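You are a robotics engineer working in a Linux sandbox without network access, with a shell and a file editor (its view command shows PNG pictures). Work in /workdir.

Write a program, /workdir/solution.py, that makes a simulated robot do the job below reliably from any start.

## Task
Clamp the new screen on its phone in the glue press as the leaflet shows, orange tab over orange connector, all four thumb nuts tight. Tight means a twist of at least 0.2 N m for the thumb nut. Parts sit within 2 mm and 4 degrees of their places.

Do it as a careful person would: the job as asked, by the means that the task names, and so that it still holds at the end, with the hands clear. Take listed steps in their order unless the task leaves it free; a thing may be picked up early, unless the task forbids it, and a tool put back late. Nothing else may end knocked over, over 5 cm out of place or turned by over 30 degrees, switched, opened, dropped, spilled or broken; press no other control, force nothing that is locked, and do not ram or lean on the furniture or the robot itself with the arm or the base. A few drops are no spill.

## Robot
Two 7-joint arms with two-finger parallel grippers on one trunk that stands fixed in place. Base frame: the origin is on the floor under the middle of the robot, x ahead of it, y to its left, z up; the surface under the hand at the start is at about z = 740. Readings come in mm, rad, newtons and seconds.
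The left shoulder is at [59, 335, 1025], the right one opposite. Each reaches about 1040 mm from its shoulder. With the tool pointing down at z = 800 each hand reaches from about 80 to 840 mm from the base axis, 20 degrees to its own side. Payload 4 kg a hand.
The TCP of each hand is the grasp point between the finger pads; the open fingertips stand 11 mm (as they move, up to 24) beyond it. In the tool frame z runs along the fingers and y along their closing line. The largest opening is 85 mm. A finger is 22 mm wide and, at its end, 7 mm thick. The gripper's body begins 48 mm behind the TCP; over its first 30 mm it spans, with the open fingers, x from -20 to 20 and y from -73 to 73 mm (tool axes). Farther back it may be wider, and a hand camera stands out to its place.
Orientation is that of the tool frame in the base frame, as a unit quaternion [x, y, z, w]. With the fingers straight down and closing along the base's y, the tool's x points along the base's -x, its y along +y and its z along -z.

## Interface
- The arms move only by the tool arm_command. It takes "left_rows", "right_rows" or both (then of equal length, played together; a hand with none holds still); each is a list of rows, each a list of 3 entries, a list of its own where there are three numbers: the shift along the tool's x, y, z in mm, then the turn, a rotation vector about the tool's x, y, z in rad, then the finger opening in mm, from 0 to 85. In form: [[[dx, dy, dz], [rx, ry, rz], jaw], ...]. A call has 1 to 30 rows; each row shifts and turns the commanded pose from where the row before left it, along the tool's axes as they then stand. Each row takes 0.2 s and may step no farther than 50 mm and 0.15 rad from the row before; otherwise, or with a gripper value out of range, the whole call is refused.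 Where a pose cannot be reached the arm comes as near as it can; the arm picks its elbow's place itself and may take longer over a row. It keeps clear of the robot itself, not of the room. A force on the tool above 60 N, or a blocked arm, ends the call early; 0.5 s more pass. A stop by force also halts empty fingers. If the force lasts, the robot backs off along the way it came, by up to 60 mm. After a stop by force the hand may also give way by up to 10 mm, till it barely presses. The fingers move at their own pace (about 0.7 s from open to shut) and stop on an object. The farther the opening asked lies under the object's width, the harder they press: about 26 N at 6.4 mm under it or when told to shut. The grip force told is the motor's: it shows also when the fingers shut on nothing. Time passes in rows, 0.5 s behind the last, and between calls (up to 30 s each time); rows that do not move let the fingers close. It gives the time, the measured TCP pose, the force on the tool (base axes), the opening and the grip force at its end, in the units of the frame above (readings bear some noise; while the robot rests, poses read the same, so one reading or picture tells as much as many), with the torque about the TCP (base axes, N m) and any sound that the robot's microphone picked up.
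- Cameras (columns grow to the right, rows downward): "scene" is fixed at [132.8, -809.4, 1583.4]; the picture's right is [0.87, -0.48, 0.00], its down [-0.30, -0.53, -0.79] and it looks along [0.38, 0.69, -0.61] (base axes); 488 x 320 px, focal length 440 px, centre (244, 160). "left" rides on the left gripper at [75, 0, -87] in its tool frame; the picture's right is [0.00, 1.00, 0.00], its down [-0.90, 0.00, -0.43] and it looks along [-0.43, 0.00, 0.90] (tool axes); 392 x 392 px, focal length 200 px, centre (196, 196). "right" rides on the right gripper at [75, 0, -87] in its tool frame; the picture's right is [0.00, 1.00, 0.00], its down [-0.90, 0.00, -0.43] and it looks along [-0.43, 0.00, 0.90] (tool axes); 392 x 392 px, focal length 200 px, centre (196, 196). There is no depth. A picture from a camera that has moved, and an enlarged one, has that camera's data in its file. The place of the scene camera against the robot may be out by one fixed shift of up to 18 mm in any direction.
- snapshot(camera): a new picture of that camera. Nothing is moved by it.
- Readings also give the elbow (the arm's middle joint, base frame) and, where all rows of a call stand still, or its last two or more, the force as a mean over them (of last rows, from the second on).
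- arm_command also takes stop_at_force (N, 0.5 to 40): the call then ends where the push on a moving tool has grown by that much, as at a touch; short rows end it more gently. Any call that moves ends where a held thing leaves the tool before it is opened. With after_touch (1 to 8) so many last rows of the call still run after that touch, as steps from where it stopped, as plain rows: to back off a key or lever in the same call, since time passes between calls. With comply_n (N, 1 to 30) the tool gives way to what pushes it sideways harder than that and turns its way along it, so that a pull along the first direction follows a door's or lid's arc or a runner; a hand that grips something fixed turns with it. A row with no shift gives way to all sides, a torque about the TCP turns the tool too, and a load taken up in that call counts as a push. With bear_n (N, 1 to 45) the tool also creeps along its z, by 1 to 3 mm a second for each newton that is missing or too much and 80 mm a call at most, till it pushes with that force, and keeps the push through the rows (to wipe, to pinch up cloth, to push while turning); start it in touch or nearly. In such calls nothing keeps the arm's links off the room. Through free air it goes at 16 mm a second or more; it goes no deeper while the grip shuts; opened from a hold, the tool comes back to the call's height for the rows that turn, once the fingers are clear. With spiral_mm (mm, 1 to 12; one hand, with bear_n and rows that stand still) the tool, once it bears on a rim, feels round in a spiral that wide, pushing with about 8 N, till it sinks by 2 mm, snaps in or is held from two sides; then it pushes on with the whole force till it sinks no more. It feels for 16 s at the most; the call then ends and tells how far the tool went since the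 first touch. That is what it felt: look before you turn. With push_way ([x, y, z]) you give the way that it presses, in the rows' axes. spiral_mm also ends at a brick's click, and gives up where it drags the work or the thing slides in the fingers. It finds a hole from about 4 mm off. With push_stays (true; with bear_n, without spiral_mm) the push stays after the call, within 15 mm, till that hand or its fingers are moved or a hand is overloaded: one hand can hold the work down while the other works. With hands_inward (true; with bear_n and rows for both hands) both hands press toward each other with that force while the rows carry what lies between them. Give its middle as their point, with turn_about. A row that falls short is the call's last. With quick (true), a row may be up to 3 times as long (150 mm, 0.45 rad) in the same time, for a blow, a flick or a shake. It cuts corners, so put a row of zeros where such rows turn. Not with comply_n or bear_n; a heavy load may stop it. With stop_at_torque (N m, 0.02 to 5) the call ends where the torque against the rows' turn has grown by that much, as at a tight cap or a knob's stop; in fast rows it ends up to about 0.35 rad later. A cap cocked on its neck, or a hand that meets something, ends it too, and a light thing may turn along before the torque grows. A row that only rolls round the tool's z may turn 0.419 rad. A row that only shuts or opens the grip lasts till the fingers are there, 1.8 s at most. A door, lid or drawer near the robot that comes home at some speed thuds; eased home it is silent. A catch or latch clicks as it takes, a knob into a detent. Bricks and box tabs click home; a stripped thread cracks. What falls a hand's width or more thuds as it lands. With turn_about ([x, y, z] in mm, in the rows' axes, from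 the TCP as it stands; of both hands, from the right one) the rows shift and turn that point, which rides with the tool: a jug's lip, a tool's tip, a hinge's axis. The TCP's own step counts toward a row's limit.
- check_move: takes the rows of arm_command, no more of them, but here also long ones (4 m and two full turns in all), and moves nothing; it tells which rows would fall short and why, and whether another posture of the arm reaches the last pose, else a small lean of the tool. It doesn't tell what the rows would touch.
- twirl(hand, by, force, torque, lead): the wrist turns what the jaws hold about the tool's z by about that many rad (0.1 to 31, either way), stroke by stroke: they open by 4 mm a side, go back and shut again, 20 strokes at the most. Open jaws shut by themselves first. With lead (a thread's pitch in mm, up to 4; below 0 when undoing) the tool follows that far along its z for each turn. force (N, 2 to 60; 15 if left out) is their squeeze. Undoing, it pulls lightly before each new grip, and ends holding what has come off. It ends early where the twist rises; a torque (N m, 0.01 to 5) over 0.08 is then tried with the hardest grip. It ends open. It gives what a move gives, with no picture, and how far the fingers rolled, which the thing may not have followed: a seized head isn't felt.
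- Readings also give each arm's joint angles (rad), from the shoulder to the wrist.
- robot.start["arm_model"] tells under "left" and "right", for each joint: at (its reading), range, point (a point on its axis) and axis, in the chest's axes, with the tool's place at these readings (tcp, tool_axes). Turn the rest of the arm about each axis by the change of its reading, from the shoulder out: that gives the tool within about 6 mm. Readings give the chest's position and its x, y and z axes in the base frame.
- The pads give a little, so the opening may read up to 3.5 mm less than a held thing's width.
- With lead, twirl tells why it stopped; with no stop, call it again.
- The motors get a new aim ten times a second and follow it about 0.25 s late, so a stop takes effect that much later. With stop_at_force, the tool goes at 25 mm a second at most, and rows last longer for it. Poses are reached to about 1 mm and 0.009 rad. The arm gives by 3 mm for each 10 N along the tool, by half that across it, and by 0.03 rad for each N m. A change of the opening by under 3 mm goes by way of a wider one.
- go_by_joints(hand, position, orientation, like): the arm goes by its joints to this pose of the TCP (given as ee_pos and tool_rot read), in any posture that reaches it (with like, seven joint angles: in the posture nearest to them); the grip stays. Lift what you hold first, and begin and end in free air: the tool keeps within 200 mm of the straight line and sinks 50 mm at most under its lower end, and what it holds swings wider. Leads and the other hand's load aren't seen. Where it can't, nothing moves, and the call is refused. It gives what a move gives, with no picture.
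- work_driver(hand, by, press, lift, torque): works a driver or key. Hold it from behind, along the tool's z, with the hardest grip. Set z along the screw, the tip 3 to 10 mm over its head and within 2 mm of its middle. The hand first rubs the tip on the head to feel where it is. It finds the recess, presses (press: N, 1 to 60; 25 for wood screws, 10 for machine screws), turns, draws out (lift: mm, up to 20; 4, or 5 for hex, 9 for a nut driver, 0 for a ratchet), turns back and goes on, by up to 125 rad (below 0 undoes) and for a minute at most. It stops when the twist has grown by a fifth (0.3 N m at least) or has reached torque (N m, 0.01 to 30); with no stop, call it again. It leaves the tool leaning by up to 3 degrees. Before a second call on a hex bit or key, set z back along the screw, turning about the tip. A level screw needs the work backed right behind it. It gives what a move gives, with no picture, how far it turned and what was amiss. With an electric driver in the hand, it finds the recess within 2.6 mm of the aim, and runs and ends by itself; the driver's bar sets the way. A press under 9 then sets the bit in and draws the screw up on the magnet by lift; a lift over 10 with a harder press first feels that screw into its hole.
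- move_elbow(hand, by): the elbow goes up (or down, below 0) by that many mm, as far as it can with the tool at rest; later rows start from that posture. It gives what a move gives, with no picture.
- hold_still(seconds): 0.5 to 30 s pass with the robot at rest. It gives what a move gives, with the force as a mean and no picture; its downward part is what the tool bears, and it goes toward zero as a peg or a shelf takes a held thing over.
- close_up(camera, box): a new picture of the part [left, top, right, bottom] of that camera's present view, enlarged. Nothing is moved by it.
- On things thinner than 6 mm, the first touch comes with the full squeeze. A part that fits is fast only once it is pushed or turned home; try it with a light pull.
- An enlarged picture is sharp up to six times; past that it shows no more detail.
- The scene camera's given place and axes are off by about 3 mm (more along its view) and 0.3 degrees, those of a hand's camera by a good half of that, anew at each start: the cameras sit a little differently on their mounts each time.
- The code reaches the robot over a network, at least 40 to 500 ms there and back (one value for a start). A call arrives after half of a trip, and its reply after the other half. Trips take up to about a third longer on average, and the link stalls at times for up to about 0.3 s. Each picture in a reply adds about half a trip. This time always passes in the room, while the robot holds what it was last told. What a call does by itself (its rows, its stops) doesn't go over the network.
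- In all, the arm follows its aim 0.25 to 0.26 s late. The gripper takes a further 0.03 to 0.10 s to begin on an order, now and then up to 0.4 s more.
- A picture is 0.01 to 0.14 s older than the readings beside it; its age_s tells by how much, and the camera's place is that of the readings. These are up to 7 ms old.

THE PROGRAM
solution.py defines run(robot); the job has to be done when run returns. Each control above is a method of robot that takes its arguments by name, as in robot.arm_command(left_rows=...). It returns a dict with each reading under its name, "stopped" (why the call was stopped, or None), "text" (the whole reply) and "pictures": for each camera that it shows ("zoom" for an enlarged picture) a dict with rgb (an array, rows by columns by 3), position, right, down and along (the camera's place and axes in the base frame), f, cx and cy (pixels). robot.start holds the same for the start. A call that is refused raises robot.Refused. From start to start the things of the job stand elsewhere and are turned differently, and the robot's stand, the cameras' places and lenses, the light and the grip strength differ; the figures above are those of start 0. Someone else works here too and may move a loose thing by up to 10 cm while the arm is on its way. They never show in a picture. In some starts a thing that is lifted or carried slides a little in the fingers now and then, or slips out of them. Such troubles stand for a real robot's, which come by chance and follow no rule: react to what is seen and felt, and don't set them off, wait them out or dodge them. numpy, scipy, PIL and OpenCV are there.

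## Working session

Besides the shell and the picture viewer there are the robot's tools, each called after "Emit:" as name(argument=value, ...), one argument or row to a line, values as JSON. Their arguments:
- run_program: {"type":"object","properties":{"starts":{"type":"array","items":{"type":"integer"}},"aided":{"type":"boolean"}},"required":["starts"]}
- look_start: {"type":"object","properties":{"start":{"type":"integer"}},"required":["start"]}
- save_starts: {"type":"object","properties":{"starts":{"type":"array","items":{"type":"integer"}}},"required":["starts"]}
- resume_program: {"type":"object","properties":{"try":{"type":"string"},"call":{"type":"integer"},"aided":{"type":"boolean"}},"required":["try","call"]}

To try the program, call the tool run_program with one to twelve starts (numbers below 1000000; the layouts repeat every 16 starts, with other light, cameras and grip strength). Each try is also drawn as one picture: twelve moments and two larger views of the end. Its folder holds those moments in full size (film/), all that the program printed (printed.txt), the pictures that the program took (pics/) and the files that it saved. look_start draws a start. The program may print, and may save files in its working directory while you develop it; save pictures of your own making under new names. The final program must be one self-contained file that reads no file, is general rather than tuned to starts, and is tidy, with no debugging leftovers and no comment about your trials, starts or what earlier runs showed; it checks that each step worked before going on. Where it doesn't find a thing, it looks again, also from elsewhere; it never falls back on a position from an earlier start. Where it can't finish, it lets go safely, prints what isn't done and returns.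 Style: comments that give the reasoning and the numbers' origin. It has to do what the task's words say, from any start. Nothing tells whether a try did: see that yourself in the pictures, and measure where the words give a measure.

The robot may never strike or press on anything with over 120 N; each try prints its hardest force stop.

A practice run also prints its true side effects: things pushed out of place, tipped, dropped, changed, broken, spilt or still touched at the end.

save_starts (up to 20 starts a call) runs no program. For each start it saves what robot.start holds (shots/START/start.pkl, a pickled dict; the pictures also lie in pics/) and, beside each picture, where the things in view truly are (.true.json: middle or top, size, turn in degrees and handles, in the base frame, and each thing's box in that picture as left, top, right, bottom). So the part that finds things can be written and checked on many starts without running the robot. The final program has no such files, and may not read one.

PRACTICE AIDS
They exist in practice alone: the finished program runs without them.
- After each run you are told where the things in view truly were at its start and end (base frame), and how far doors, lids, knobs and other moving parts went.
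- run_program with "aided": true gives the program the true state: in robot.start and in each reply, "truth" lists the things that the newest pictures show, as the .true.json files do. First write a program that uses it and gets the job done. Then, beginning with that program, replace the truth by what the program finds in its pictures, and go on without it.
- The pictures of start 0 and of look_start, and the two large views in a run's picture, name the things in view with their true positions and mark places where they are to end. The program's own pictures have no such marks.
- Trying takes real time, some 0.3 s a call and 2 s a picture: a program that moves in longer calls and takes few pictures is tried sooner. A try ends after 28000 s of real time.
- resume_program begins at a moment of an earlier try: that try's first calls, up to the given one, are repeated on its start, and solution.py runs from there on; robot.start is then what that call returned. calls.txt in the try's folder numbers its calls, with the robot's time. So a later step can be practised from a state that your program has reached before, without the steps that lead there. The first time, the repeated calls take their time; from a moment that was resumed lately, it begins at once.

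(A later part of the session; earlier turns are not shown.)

View /workdir/start0/pics/000_scene.png

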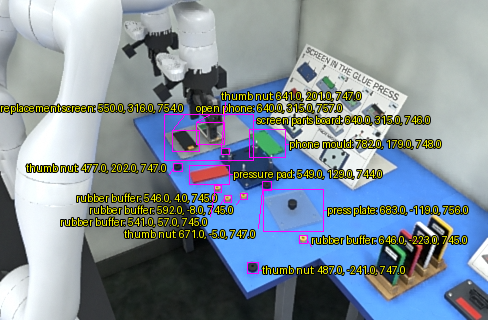

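```bash
cd /workdir; cat solution.py; ls shots/0 shots/0/pics; python3 -c "
import json
d=json.load(open('shots/0/pics/000_scene.true.json')) if __import__('os').path.exists('shots/0/pics/000_scene.true.json') else None
print(json.dumps(d)[:2500])
"; cat runs/007_start0/printed.txt | head -70
```

```text
import numpy as np, pickle, time
from scipy.spatial.transform import Rotation as Rot
R0=np.diag([-1.,1.,-1.])
def Rz(a): return Rot.from_rotvec([0,0,a]).as_matrix()
def down(psi): return Rz(psi)@R0
class Arm:
    def __init__(s,robot,name):
        s.r=robot; s.n=name; s.take(robot.start); s.jaw=min(85,s.width)
        s.psi=np.arctan2(-s.R[1,0],-s.R[0,0])
    def take(s,rep):
        s.rep=rep
        s.p=np.array(rep[s.n+'_ee_pos'],float); s.R=Rot.from_quat(rep[s.n+'_tool_rot']).as_matrix()
        s.width=rep[s.n+'_grip_width']; s.q=np.array(rep[s.n+'_joint angles']); s.F=np.array(rep[s.n+'_contact_force'])
        return rep
    def cmd(s,rows,**k):
        return s.take(s.r.arm_command(**{s.n+'_rows':rows},**k))
    def go(s,p,psi=None,jaw=None,step=40,R=None,**k):
        if jaw is not None: s.jaw=jaw
        if psi is None: psi=s.psi
        p=np.array(p,float)
        cur=np.arctan2(-s.R[1,0],-s.R[0,0]); cur+=2*np.pi*round((s.psi-cur)/2/np.pi)
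        T0=down(cur).T@s.R
        T1=np.eye(3) if R is None else R
        n=int(max(1,np.ceil(np.linalg.norm(p-s.p)/step),np.ceil((abs(psi-cur)+np.linalg.norm(Rot.from_matrix(T0.T@T1).as_rotvec()))/0.14)))
        rows=[];P=s.p;Q=s.R
        dT=Rot.from_matrix(T0.T@T1).as_rotvec()
        for i in range(1,n+1):
            t=i/n
            P2=s.p+(p-s.p)*t; Q2=down(cur+(psi-cur)*t)@T0@Rot.from_rotvec(dT*t).as_matrix()
            rows.append([(Q.T@(P2-P)).tolist(),Rot.from_matrix(Q.T@Q2).as_rotvec().tolist(),float(s.jaw)])
            P,Q=P2,Q2
        for i in range(0,n,30):
            rep=s.cmd(rows[i:i+30],**k)
        s.psi=psi
        e=Rot.from_matrix(s.R@(down(psi)@T1).T).as_rotvec()
        if rep["stopped"] or np.abs(s.p-p).max()>2.5: print(s.n,"go",np.round(p,1),round(psi,2),"err",np.round(s.p-p,2),s.q,rep["stopped"])
        return rep
def proj(pic,P):
    d=np.asarray(P,float)-pic['position']
    z=d@pic['along']
    return np.stack([pic['cx']+pic['f']*(d@pic['right'])/z,pic['cy']+pic['f']*(d@pic['down'])/z],-1)
LOG=[]
def zoom(arm,P,half,tag):
    pic=arm.r.snapshot(camera=arm.n)['pictures'][arm.n] if half is None else None
    if pic is None:
        c=arm.p+arm.R@[75,0,-87]
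        cam=dict(position=c,right=arm.R@[0,1,0],down=arm.R@[-.903,0,-.43],along=arm.R@[-.43,0,.903],f=200,cx=196,cy=196)
        u=proj(cam,P); h=half*200/np.linalg.norm(np.array(P)-c)
        u=np.clip(u,h,392-h)
        pic=arm.r.close_up(camera=arm.n,box=[int(u[0]-h),int(u[1]-h),int(u[0]-h)+int(2*h),int(u[1]-h)+int(2*h)])['pictures']['zoom']
    LOG.append(dict(tag=tag,pic=pic,p=arm.p.copy(),R=arm.R.copy(),hand=arm.n,q=arm.q,width=arm.width))
    pickle.dump(LOG,open('log.pkl','wb'))
    return pic
def show(a,r,tag):
    a.take(r); n=a.n
    print(tag,'t',r['time_s'],a.p,'q7',a.q[6],'w',a.width,'g',r[n+'_grip_force'],'F',a.F,'T',r[n+'_wrist_torque'],'|',r['stopped'],'|',{k:v for k,v in r.items() if not k.startswith(('left','right','chest','time_s','text','stopped','pictures'))})
def run(robot):
    np.set_printoptions(precision=2,suppress=True,linewidth=200)
    L=Arm(robot,'left'); Rr=Arm(robot,'right')
    Rr.go([420,-300,1000],-np.pi/2)
    L.go([477,202,850],np.pi,jaw=42); L.go([477,202,775]); L.go([477,202,766])
    for j in (30,24,22,20,0): show(L,L.cmd([[[0,0,0],[0,0,0],j]]),'grip %d'%j)
    L.jaw=0
    L.go([477,202,840]); zoom(L,L.p+[0,0,-12],25,'held')
    s=np.array([627.85,143.95,0])
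    L.go(s+[0,0,840]); L.go(s+[0,0,832]); L.go(s+[0,0,832]); zoom(L,L.p+[0,0,-12],25,'held')
    show(L,L.cmd([[[0,0,1],[0,0,0],0]]*20,stop_at_force=3),'touch')
    for k in range(3): show(L,L.cmd([[[0,0,1],[0,0,0],0]]),'push')
    zoom(L,L.p+[0,0,-12],25,'held')
    show(L,L.cmd([[[0,0,0],[0,0,0],0]]*5,bear_n=4),'bear')
    for k in range(4):
        show(L,L.cmd([[[0,0,0],[0,0,.2],0]]*3,bear_n=4),'turn')
    show(L,L.cmd([[[0,0,0],[0,0,0],36]]),'open')
    zoom(L,L.p+[0,0,-12],25,'held')
    for k in range(2):
        r=robot.twirl(hand='left',by=6.28,lead=1.0,torque=.3); show(L,r,'twirl'); 
        zoom(L,L.p+[0,0,-12],25,'held')
    r=robot.twirl(hand='left',by=31,lead=1.0,torque=.3); show(L,r,'twirl'); print(r['text'])
    zoom(L,L.p+[0,0,-12],25,'held')
    L.jaw=40; L.go(L.p+[0,0,40])
shots/0:
pics
start.pkl

shots/0/pics:
000_left.json
000_left.png
000_left.true.json
000_right.json
000_right.png
000_right.true.json
000_scene.json
000_scene.png
000_scene.true.json
{"time_s": 0.0, "things": [{"name": "phone mould", "centre": [782.0, 179.0, 748.0], "size": [126.0, 60.0, 10.0], "yaw": -89.0, "tilt": 3, "foot_top_z": [740.0, 756.0], "box": [249, 129, 285, 157]}, {"name": "open phone", "centre": [640.0, 315.0, 757.0], "size": [116.0, 52.0, 8.0], "yaw": -90.0, "tilt": 0, "foot_top_z": [753.0, 761.0], "box": [196, 122, 224, 144]}, {"name": "replacement screen", "centre": [550.0, 316.0, 754.0], "size": [113.0, 49.0, 3.0], "yaw": -90.0, "tilt": 0, "foot_top_z": [753.0, 756.0], "box": [172, 130, 199, 151]}, {"name": "pressure pad", "centre": [549.0, 129.0, 744.0], "size": [112.0, 48.0, 9.0], "yaw": 171.0, "tilt": 0, "foot_top_z": [740.0, 749.0], "box": [189, 165, 229, 184]}, {"name": "press plate", "centre": [683.0, -119.0, 756.0], "size": [132.0, 120.0, 32.0], "yaw": -100.0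, "tilt": 0, "foot_top_z": [740.0, 772.0], "box": [263, 189, 323, 231]}, {"name": "rubber buffer", "centre": [592.0, -8.0, 745.0], "size": [18.0, 18.0, 10.0], "yaw": -31.0, "tilt": 0, "foot_top_z": [740.0, 750.0], "box": [240, 193, 247, 199]}, {"name": "rubber buffer", "centre": [546.0, 4.0, 745.0], "size": [18.0, 18.0, 10.0], "yaw": 49.0, "tilt": 0, "foot_top_z": [740.0, 750.0], "box": [224, 195, 231, 202]}, {"name": "rubber buffer", "centre": [646.0, -223.0, 745.0], "size": [18.0, 18.0, 10.0], "yaw": 11.0, "tilt": 0, "foot_top_z": [740.0, 750.0], "box": [299, 235, 307, 243]}, {"name": "rubber buffer", "centre": [541.0, 57.0, 745.0], "size": [18.0, 18.0, 10.0], "yaw": 112.0, "tilt": 0, "foot_top_z": [740.0, 750.0], "box": [214, 185, 221, 192]}, {"name": "thumb nut", "centre": [477.0, 202.0, 747.0], "size": [26.0, 26.0, 14.0], "yaw": 96.0, "tilt": 0, "foot_top_z": [740.0, 754.0], "box": [173, 163, 182, 171]}, {"name": "thumb nut", "centre": [641.0, 201.0, 747.0], "size": [26.0, 26.0, 14.0], "yaw": -168.0, "tilt": 0, "foot_top_z": [740.0, 754.0], "box": [221, 148, 229, 154]}, {"name": "thumb nut", "centre": [487.0, -241.0, 747.0], "size": [26.0, 26.0, 14.0], "yaw": 176.0, "tilt": 0, "foot_top_z": [740.0, 754.0], "box": [247, 262, 258, 273]}, {"name": "thumb nut", "centre": [671.0, -5.0, 747.0], "size": [26.0, 26.0, 14.0], "yaw": -110.0, "tilt": 0, "foot_top_z": [740.0, 754.0], "box": [262, 181, 271, 190]}, {"name": "screen parts board", "centre": [640.0, 315.0, 746.0], "size": [160.0, 270.0, 13.0], "yaw": -90.0, "tilt": 0, "foot_top_z": [740.0, 753.0], "box": [164, 114, 253, 160]}]}
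grip 30 t 11.4 [476.8 202.  766. ] q7 -0.133 w 30.4 g 0.1 F [-0.6 -0.1  0.4] T [0.01, 0.0, -0.01] | None | {}
grip 24 t 12.6 [476.8 202.  766. ] q7 -0.133 w 26.0 g 7.7 F [ 0.5  0.5 -0.5] T [0.02, 0.0, 0.01] | None | {}
grip 22 t 13.7 [476.8 202.  766. ] q7 -0.133 w 26.0 g 12.5 F [0.1 0.6 0.5] T [-0.03, -0.04, 0.0] | None | {}
grip 20 t 14.6 [476.8 202.  766. ] q7 -0.133 w 25.4 g 20.0 F [ 0.5  0.2 -0.2] T [0.01, -0.02, 0.03] | None | {}
grip 0 t 15.5 [476.8 202.  766. ] q7 -0.133 w 25.4 g 25.5 F [ 0.5 -0.1  0.1] T [-0.03, -0.01, 0.03] | None | {}
touch t 22.6 [628.  143.9 827. ] q7 -0.199 w 25.4 g 25.6 F [ 0.9 -1.   0.2] T [0.07, -0.05, 0.0] | stopped in row 7 (left hand): the force on the tool changed by as much as was asked; the commanded pose now lies on the row's line, as far along as the tool got | {}
push t 23.5 [628.  143.9 827. ] q7 -0.201 w 25.4 g 25.6 F [ 2.2 -1.   1.1] T [0.05, -0.01, -0.02] | None | {}
push t 24.4 [628.  143.9 826.9] q7 -0.199 w 25.4 g 25.4 F [ 1.6 -1.1  3.6] T [0.09, 0.0, -0.02] | None | {}
push t 25.2 [628.  143.9 826.9] q7 -0.199 w 25.4 g 26.2 F [-0.1 -0.8  3.9] T [0.07, 0.02, -0.01] | None | {}
bear t 27.2 [628.  143.9 826.9] q7 -0.199 w 25.4 g 25.4 F [ 2.  -1.7  3.8] T [0.07, 0.01, 0.0] | None | {}
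turn t 29.0 [627.9 143.9 826.8] q7 0.307 w 25.4 g 25.3 F [ 1.8 -1.5  2.3] T [0.01, 0.02, -0.04] | None | {}
turn t 30.6 [627.9 143.9 826.6] q7 0.82 w 25.4 g 25.6 F [ 0.1 -0.6  4.9] T [-0.01, -0.06, 0.0] | None | {}
turn t 32.2 [627.9 143.9 826.5] q7 1.33 w 25.4 g 25.6 F [ 2.1 -0.6  4.9] T [-0.03, -0.07, 0.06] | None | {}
turn t 33.8 [627.8 143.8 826.2] q7 1.843 w 25.4 g 25.2 F [ 1.2 -0.8  3.5] T [-0.06, -0.1, 0.03] | None | {}
open t 35.3 [627.7 143.9 826.1] q7 1.843 w 35.9 g 0.1 F [0.5 0.6 0.1] T [0.0, -0.01, 0.0] | None | {}
twirl t 67.4 [628.1 144.  826.1] q7 1.82 w 39.8 g 0.0 F [-0.2  0.1  0.7] T [0.01, 0.03, 0.01] | None | {'fingers rolled': 6.283, 'strokes': 3}
twirl t 99.8 [628.  143.9 825. ] q7 1.812 w 38.5 g 0.0 F [-0.2  0.  -0.2] T [-0.03, 0.04, 0.02] | None | {'fingers rolled': 6.283, 'strokes': 3}
twirl t 159.4 [627.7 144.6 822.9] q7 2.89 w 37.5 g 0.0 F [-0.4  0.3 -0.7] T [0.01, 0.0, 0.01] | None | {'fingers rolled': 13.788, 'strokes': 5}
time_s: 159.4
left_ee_pos: [627.7, 144.6, 822.9]
left_tool_rot: [0.243, 0.97, -0.007, 0.001]
left_contact_force: [-0.4, 0.3, -0.7]
left_mean force: [0.06, -0.25, 0.13]
left_wrist_torque: [0.01, 0.0, 0.01]
left_grip_width: 37.5
left_grip_force: 0.0
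left_joint angles: [-0.042, 1.025, -0.782, 1.199, 0.695, 1.175, 2.89]
left_elbow: [416.2, 350.7, 1245.0]
right_ee_pos: [420.5, -300.2, 999.7]
right_tool_rot: [0.707, 0.708, 0.001, -0.001]
right_contact_force: [-0.3, -0.1, 0.2]
right_mean force: [0.27, 0.04, 0.07]
right_wrist_torque: [-0.01, -0.01, -0.02]
right_grip_width: 85.2
right_grip_force: 0.0
right_joint angles: [0.113, 0.178, 0.044, 1.817, -0.012, 1.145, 1.508]
right_elbow: [132.9, -324.4, 1439.8]
chest position: [-0.2, 0.0, 1024.8]
chest axes: [[1.0, 0.0, 0.0], [0.0, 1.0, 0.0], [0.0, 0.0, 1.0]]
fingers rolled: 13.788
strokes: 5
left go [627.7 144.6 862.9] 3.14 err [ -0.9   0.3 -32.7] [-0.15  1.52 -1.83  1.19  1.61  1.82  3.06] None
```

```bash
cd /workdir; cat > dev/layouts.py <<'E'
import json,glob
def layout(n):
    seen=[]
    for cam in('scene','left','right'):
        for t in json.load(open(f'/workdir/shots/{n}/pics/000_{cam}.true.json'))['things']:
            if not any(s['name']==t['name'] and s['centre']==t['centre'] for s in seen): seen.append(t)
    return seen
if __name__=='__main__':
    ab={'phone mould':'M','open phone':'Ph','replacement screen':'S','pressure pad':'Pad','press plate':'Pl','rubber buffer':'b','thumb nut':'n','screen parts board':'B'}
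    for n in range(16):
        print(n,' '.join(f"{ab.get(t['name'],t['name'])}({t['centre'][0]:.0f},{t['centre'][1]:.0f}"+(f",{t['yaw']:.0f}" if ab.get(t['name']) not in('b','n') else '')+(f",T{t['tilt']}" if t['tilt'] else '')+(f",z{t['foot_top_z'][0]:.0f}" if t['foot_top_z'][0]!=740 and ab.get(t['name']) not in('Ph','S') else '')+')' for t in sorted(layout(n),key=lambda t:t['name']) if t['name'] in ab))
E
python3 dev/layouts.py; python3 -c "
import pickle,numpy as np
s=pickle.load(open('shots/0/start.pkl','rb')); print(s.keys()); print(s['arm_model']['left'])
for n in range(16):
    s=pickle.load(open(f'shots/{n}/start.pkl','rb')); print(n,s['left_ee_pos'],s['left_tool_rot'],s['right_ee_pos'],s['right_tool_rot'],s['chest position'], round(s['pictures']['left']['f'],1))
"
```

```text
0 Ph(640,315,-90) M(782,179,-89,T3) Pl(683,-119,-100) Pad(549,129,171) S(550,316,-90) b(592,-8) b(546,4) b(646,-223) b(541,57) B(640,315,-90) n(477,202) n(641,201) n(487,-241) n(671,-5)
1 Ph(582,383,-81) M(702,378,98,z746) Pl(679,-14,94) Pad(481,99,-24) S(493,369,-81) b(453,212) b(557,-171) b(715,-140) b(605,-129) B(582,383,-81) n(478,-189) n(714,178) n(557,-103) n(490,-91)
2 Ph(653,343,-99) M(538,186,161) Pl(737,-134,-61) Pad(497,66,77) S(564,357,-99) b(787,72) b(503,-152) b(587,-72) b(599,-205) B(653,343,-99) n(770,117) n(607,0) n(503,-103) n(608,-131)
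3 Ph(557,364,-95) M(698,438,-176,T8) Pl(723,-200,-69) Pad(493,178,-132) S(467,372,-95) b(531,-52) b(698,190) b(437,-216) b(614,-39) B(557,364,-95) n(733,77) n(701,-22) n(584,-121) n(538,-176)
4 Ph(595,254,-75) M(678,367,-105,T5) Pl(617,-174,-89) Pad(448,-70,92) S(508,230,-75) b(449,-216) b(723,-179) b(477,30) b(704,38) B(595,254,-75) n(728,83) n(469,-281) n(512,-26) n(522,-288)
5 Ph(668,286,-79) M(770,280,-114,z746) Pl(668,-163,-94) Pad(600,-16,69) S(580,268,-79) b(811,60) b(574,-212) b(608,125) b(527,-193) B(668,286,-79) n(775,-211) n(554,-110) n(560,-256) n(672,-299)
6 Ph(605,304,-96) M(706,247,110,z746) Pl(645,-181,-59) Pad(463,108,112) S(515,313,-96) b(622,152) b(492,-157) b(760,-110) b(449,-292) B(605,304,-96) n(753,-10) n(753,56) n(475,-29) n(527,-245)
7 Ph(653,348,-94) M(739,438,-105,T4) Pl(779,-98,7) Pad(574,181,-86) S(563,355,-94) b(740,215) b(672,-129) b(622,-222) b(581,-31) B(653,348,-94) n(526,-167) n(757,38) n(531,25) n(757,-264)
8 Ph(552,275,-91) M(727,323,-14,T3) Pl(686,-183,96) Pad(532,-97,-23) S(462,276,-91) b(549,77) b(722,-35) b(453,41) b(600,-288) B(552,275,-91) n(478,-241) n(499,-174) n(653,-51) n(508,24)
9 Ph(640,260,-111) M(754,262,73,z746) Pl(741,-158,-95) Pad(511,30,-50) S(556,292,-111) b(543,-145) b(546,-186) b(496,-116) b(535,-96) B(640,260,-111) n(761,-49) n(669,-266) n(609,-213) n(634,-130)
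10 Ph(631,283,-91) M(737,320,179,z746) Pl(694,-197,76) Pad(522,107,77) S(541,284,-91) b(557,-103) b(584,-144) b(439,-262) b(429,-221) B(631,283,-91) n(531,-242) n(494,-42) n(582,-284) n(684,-71)
11 Ph(581,307,-82) M(689,293,84,z746) Pl(667,-181,-96) Pad(487,-15,-37) S(491,295,-82) b(506,-295) b(550,143) b(741,1) b(458,-203) B(581,307,-82) n(434,156) n(725,-295) n(536,-236) n(561,-167)
12 Ph(626,305,-70) M(722,374,-138,z746) Pl(801,-253,-11) Pad(745,-72,95) S(542,273,-70) b(491,-75) b(558,-72) b(508,28) b(673,-90) B(626,305,-70) n(590,-188) n(583,50) n(771,33) n(532,-120)
13 Ph(504,316,-93) M(619,405,-46,T4) Pl(590,-137,76) Pad(387,-54,-137) S(414,320,-93) b(344,58) b(534,-268) b(481,-91) b(443,-304) B(504,316,-93) n(353,-224) n(390,-273) n(476,-241) n(417,-196)
14 Ph(601,307,-83) M(746,389,22,T4) Pl(680,-162,80) Pad(736,53,87) S(511,297,-83) b(480,-137) b(433,64) b(440,-181) b(438,-326) B(601,307,-83) n(602,170) n(494,21) n(496,-78) n(603,-306)
15 Ph(635,360,-87) M(764,362,113,z746) Pl(749,-123,-75) Pad(531,52,-106) S(545,355,-87) b(816,56) b(520,198) b(624,-31) b(488,-152) B(635,360,-87) n(469,194) n(683,-252) n(616,-74) n(592,-243)
dict_keys(['stopped', 'text', 'time_s', 'left_ee_pos', 'left_tool_rot', 'left_contact_force', 'left_wrist_torque', 'left_grip_width', 'left_grip_force', 'left_joint angles', 'left_elbow', 'right_ee_pos', 'right_tool_rot', 'right_contact_force', 'right_wrist_torque', 'right_grip_width', 'right_grip_force', 'right_joint angles', 'right_elbow', 'chest position', 'chest axes', 'pictures', 'arm_model'])
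{'at': [-0.20473, 0.3625, -0.54664, 1.54287, 0.19286, 1.29032, 2.77542], 'range': [[-3.05433, 3.05433], [-2.19911, 2.19911], [-3.05433, 3.05433], [0.03491, 2.53073], [-3.05433, 3.05433], [-2.04204, 2.04204], [-3.05433, 3.05433]], 'point': [[60.0, 330.0, -128.4], [58.9, 335.3, 0.0], [130.6, 356.7, 196.7], [201.7, 365.9, 394.6], [386.8, 288.2, 338.1], [481.8, 251.5, 308.8], [481.8, 251.3, 141.4]], 'axis': [[0.0, 0.0, -1.0], [-0.2034, 0.9791, 0.0], [0.3471, 0.0721, 0.935], [0.3021, 0.9353, -0.1843], [0.8972, -0.3443, -0.2766], [0.3583, 0.9336, 0.0], [0.0002, -0.0001, -1.0]], 'slides': [False, False, False, False, False, False, False], 'tcp': [481.8, 251.3, -0.7], 'tool_axes': [[-1.0, 0.0002, -0.0002], [0.0002, 1.0, -0.0001], [0.0002, -0.0001, -1.0]]}
0 [481.8, 251.0, 1024.0] [0.0, 1.0, 0.0, 0.0] [453.5, -75.8, 1070.3] [0.001, 1.0, 0.001, 0.0] [-0.2, 0.0, 1024.8] 200.1
1 [496.1, 300.9, 1001.0] [0.0, 1.0, 0.0, 0.001] [445.2, -115.0, 1069.2] [0.0, 1.0, 0.0, 0.0] [0.1, -0.1, 1024.8] 200.1
2 [491.8, 231.3, 1046.6] [0.0, 1.0, 0.0, 0.0] [443.1, -123.2, 1075.1] [0.0, 1.0, 0.0, 0.0] [-0.1, 0.1, 1024.8] 200.1
3 [533.8, 415.7, 1058.9] [0.001, 1.0, 0.0, 0.001] [521.1, -154.0, 1026.7] [0.0, 1.0, 0.0, 0.0] [0.1, 0.1, 1024.7] 200.1
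4 [422.4, 181.6, 1069.2] [0.0, 1.0, 0.0, 0.0] [489.4, -236.5, 1051.1] [0.001, 1.0, 0.0, 0.001] [0.1, 0.1, 1024.7] 200.1
5 [506.1, 197.4, 1055.2] [0.0, 1.0, 0.0, 0.0] [453.9, -299.0, 1065.4] [0.0, 1.0, 0.0, 0.0] [0.0, 0.0, 1024.9] 200.1
6 [517.6, 165.6, 1008.3] [0.0, 1.0, 0.0, 0.0] [504.7, -202.1, 1012.6] [0.0, 1.0, 0.0, 0.001] [-0.0, 0.0, 1024.7] 200.1
7 [420.7, 185.5, 1084.5] [0.0, 1.0, 0.0, 0.0] [518.1, -163.6, 1002.7] [-0.001, 1.0, 0.001, 0.001] [-0.1, -0.1, 1024.9] 200.1
8 [481.5, 251.8, 1048.3] [0.0, 1.0, 0.0, 0.0] [425.8, -173.6, 1069.5] [0.0, 1.0, 0.0, 0.0] [-0.1, -0.1, 1024.7] 200.1
9 [487.9, 239.3, 1017.3] [0.0, 1.0, 0.0, 0.0] [491.2, -233.3, 1029.9] [0.001, 1.0, 0.0, 0.001] [0.2, -0.2, 1024.9] 200.1
10 [497.5, 219.1, 1008.7] [0.0, 1.0, 0.0, 0.0] [416.4, -194.7, 1080.9] [0.0, 1.0, 0.0, 0.0] [-0.0, 0.0, 1024.6] 200.1
11 [486.2, 242.6, 1030.6] [0.0, 1.0, 0.0, 0.0] [446.0, -112.2, 1042.9] [0.0, 1.0, 0.0, 0.0] [0.1, 0.1, 1024.8] 200.1
12 [516.2, 169.8, 1009.3] [0.0, 1.0, 0.0, 0.0] [505.9, -197.9, 1011.2] [0.0, 1.0, 0.0, 0.0] [0.0, -0.1, 1024.8] 200.1
13 [510.6, 186.2, 1026.3] [0.0, 1.0, 0.0, 0.0] [498.4, -217.4, 1020.3] [0.0, 1.0, 0.0, 0.001] [-0.0, 0.2, 1024.8] 200.1
14 [391.3, 241.4, 1107.7] [0.0, 1.0, 0.0, 0.0] [444.9, -116.6, 1068.2] [0.0, 1.0, 0.0, 0.0] [-0.1, -0.0, 1024.6] 200.1
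15 [460.0, 289.3, 1018.1] [0.0, 1.0, 0.0, 0.0] [440.8, -130.2, 1076.3] [0.0, 1.0, 0.0, 0.0] [0.0, 0.1, 1024.9] 200.1
```

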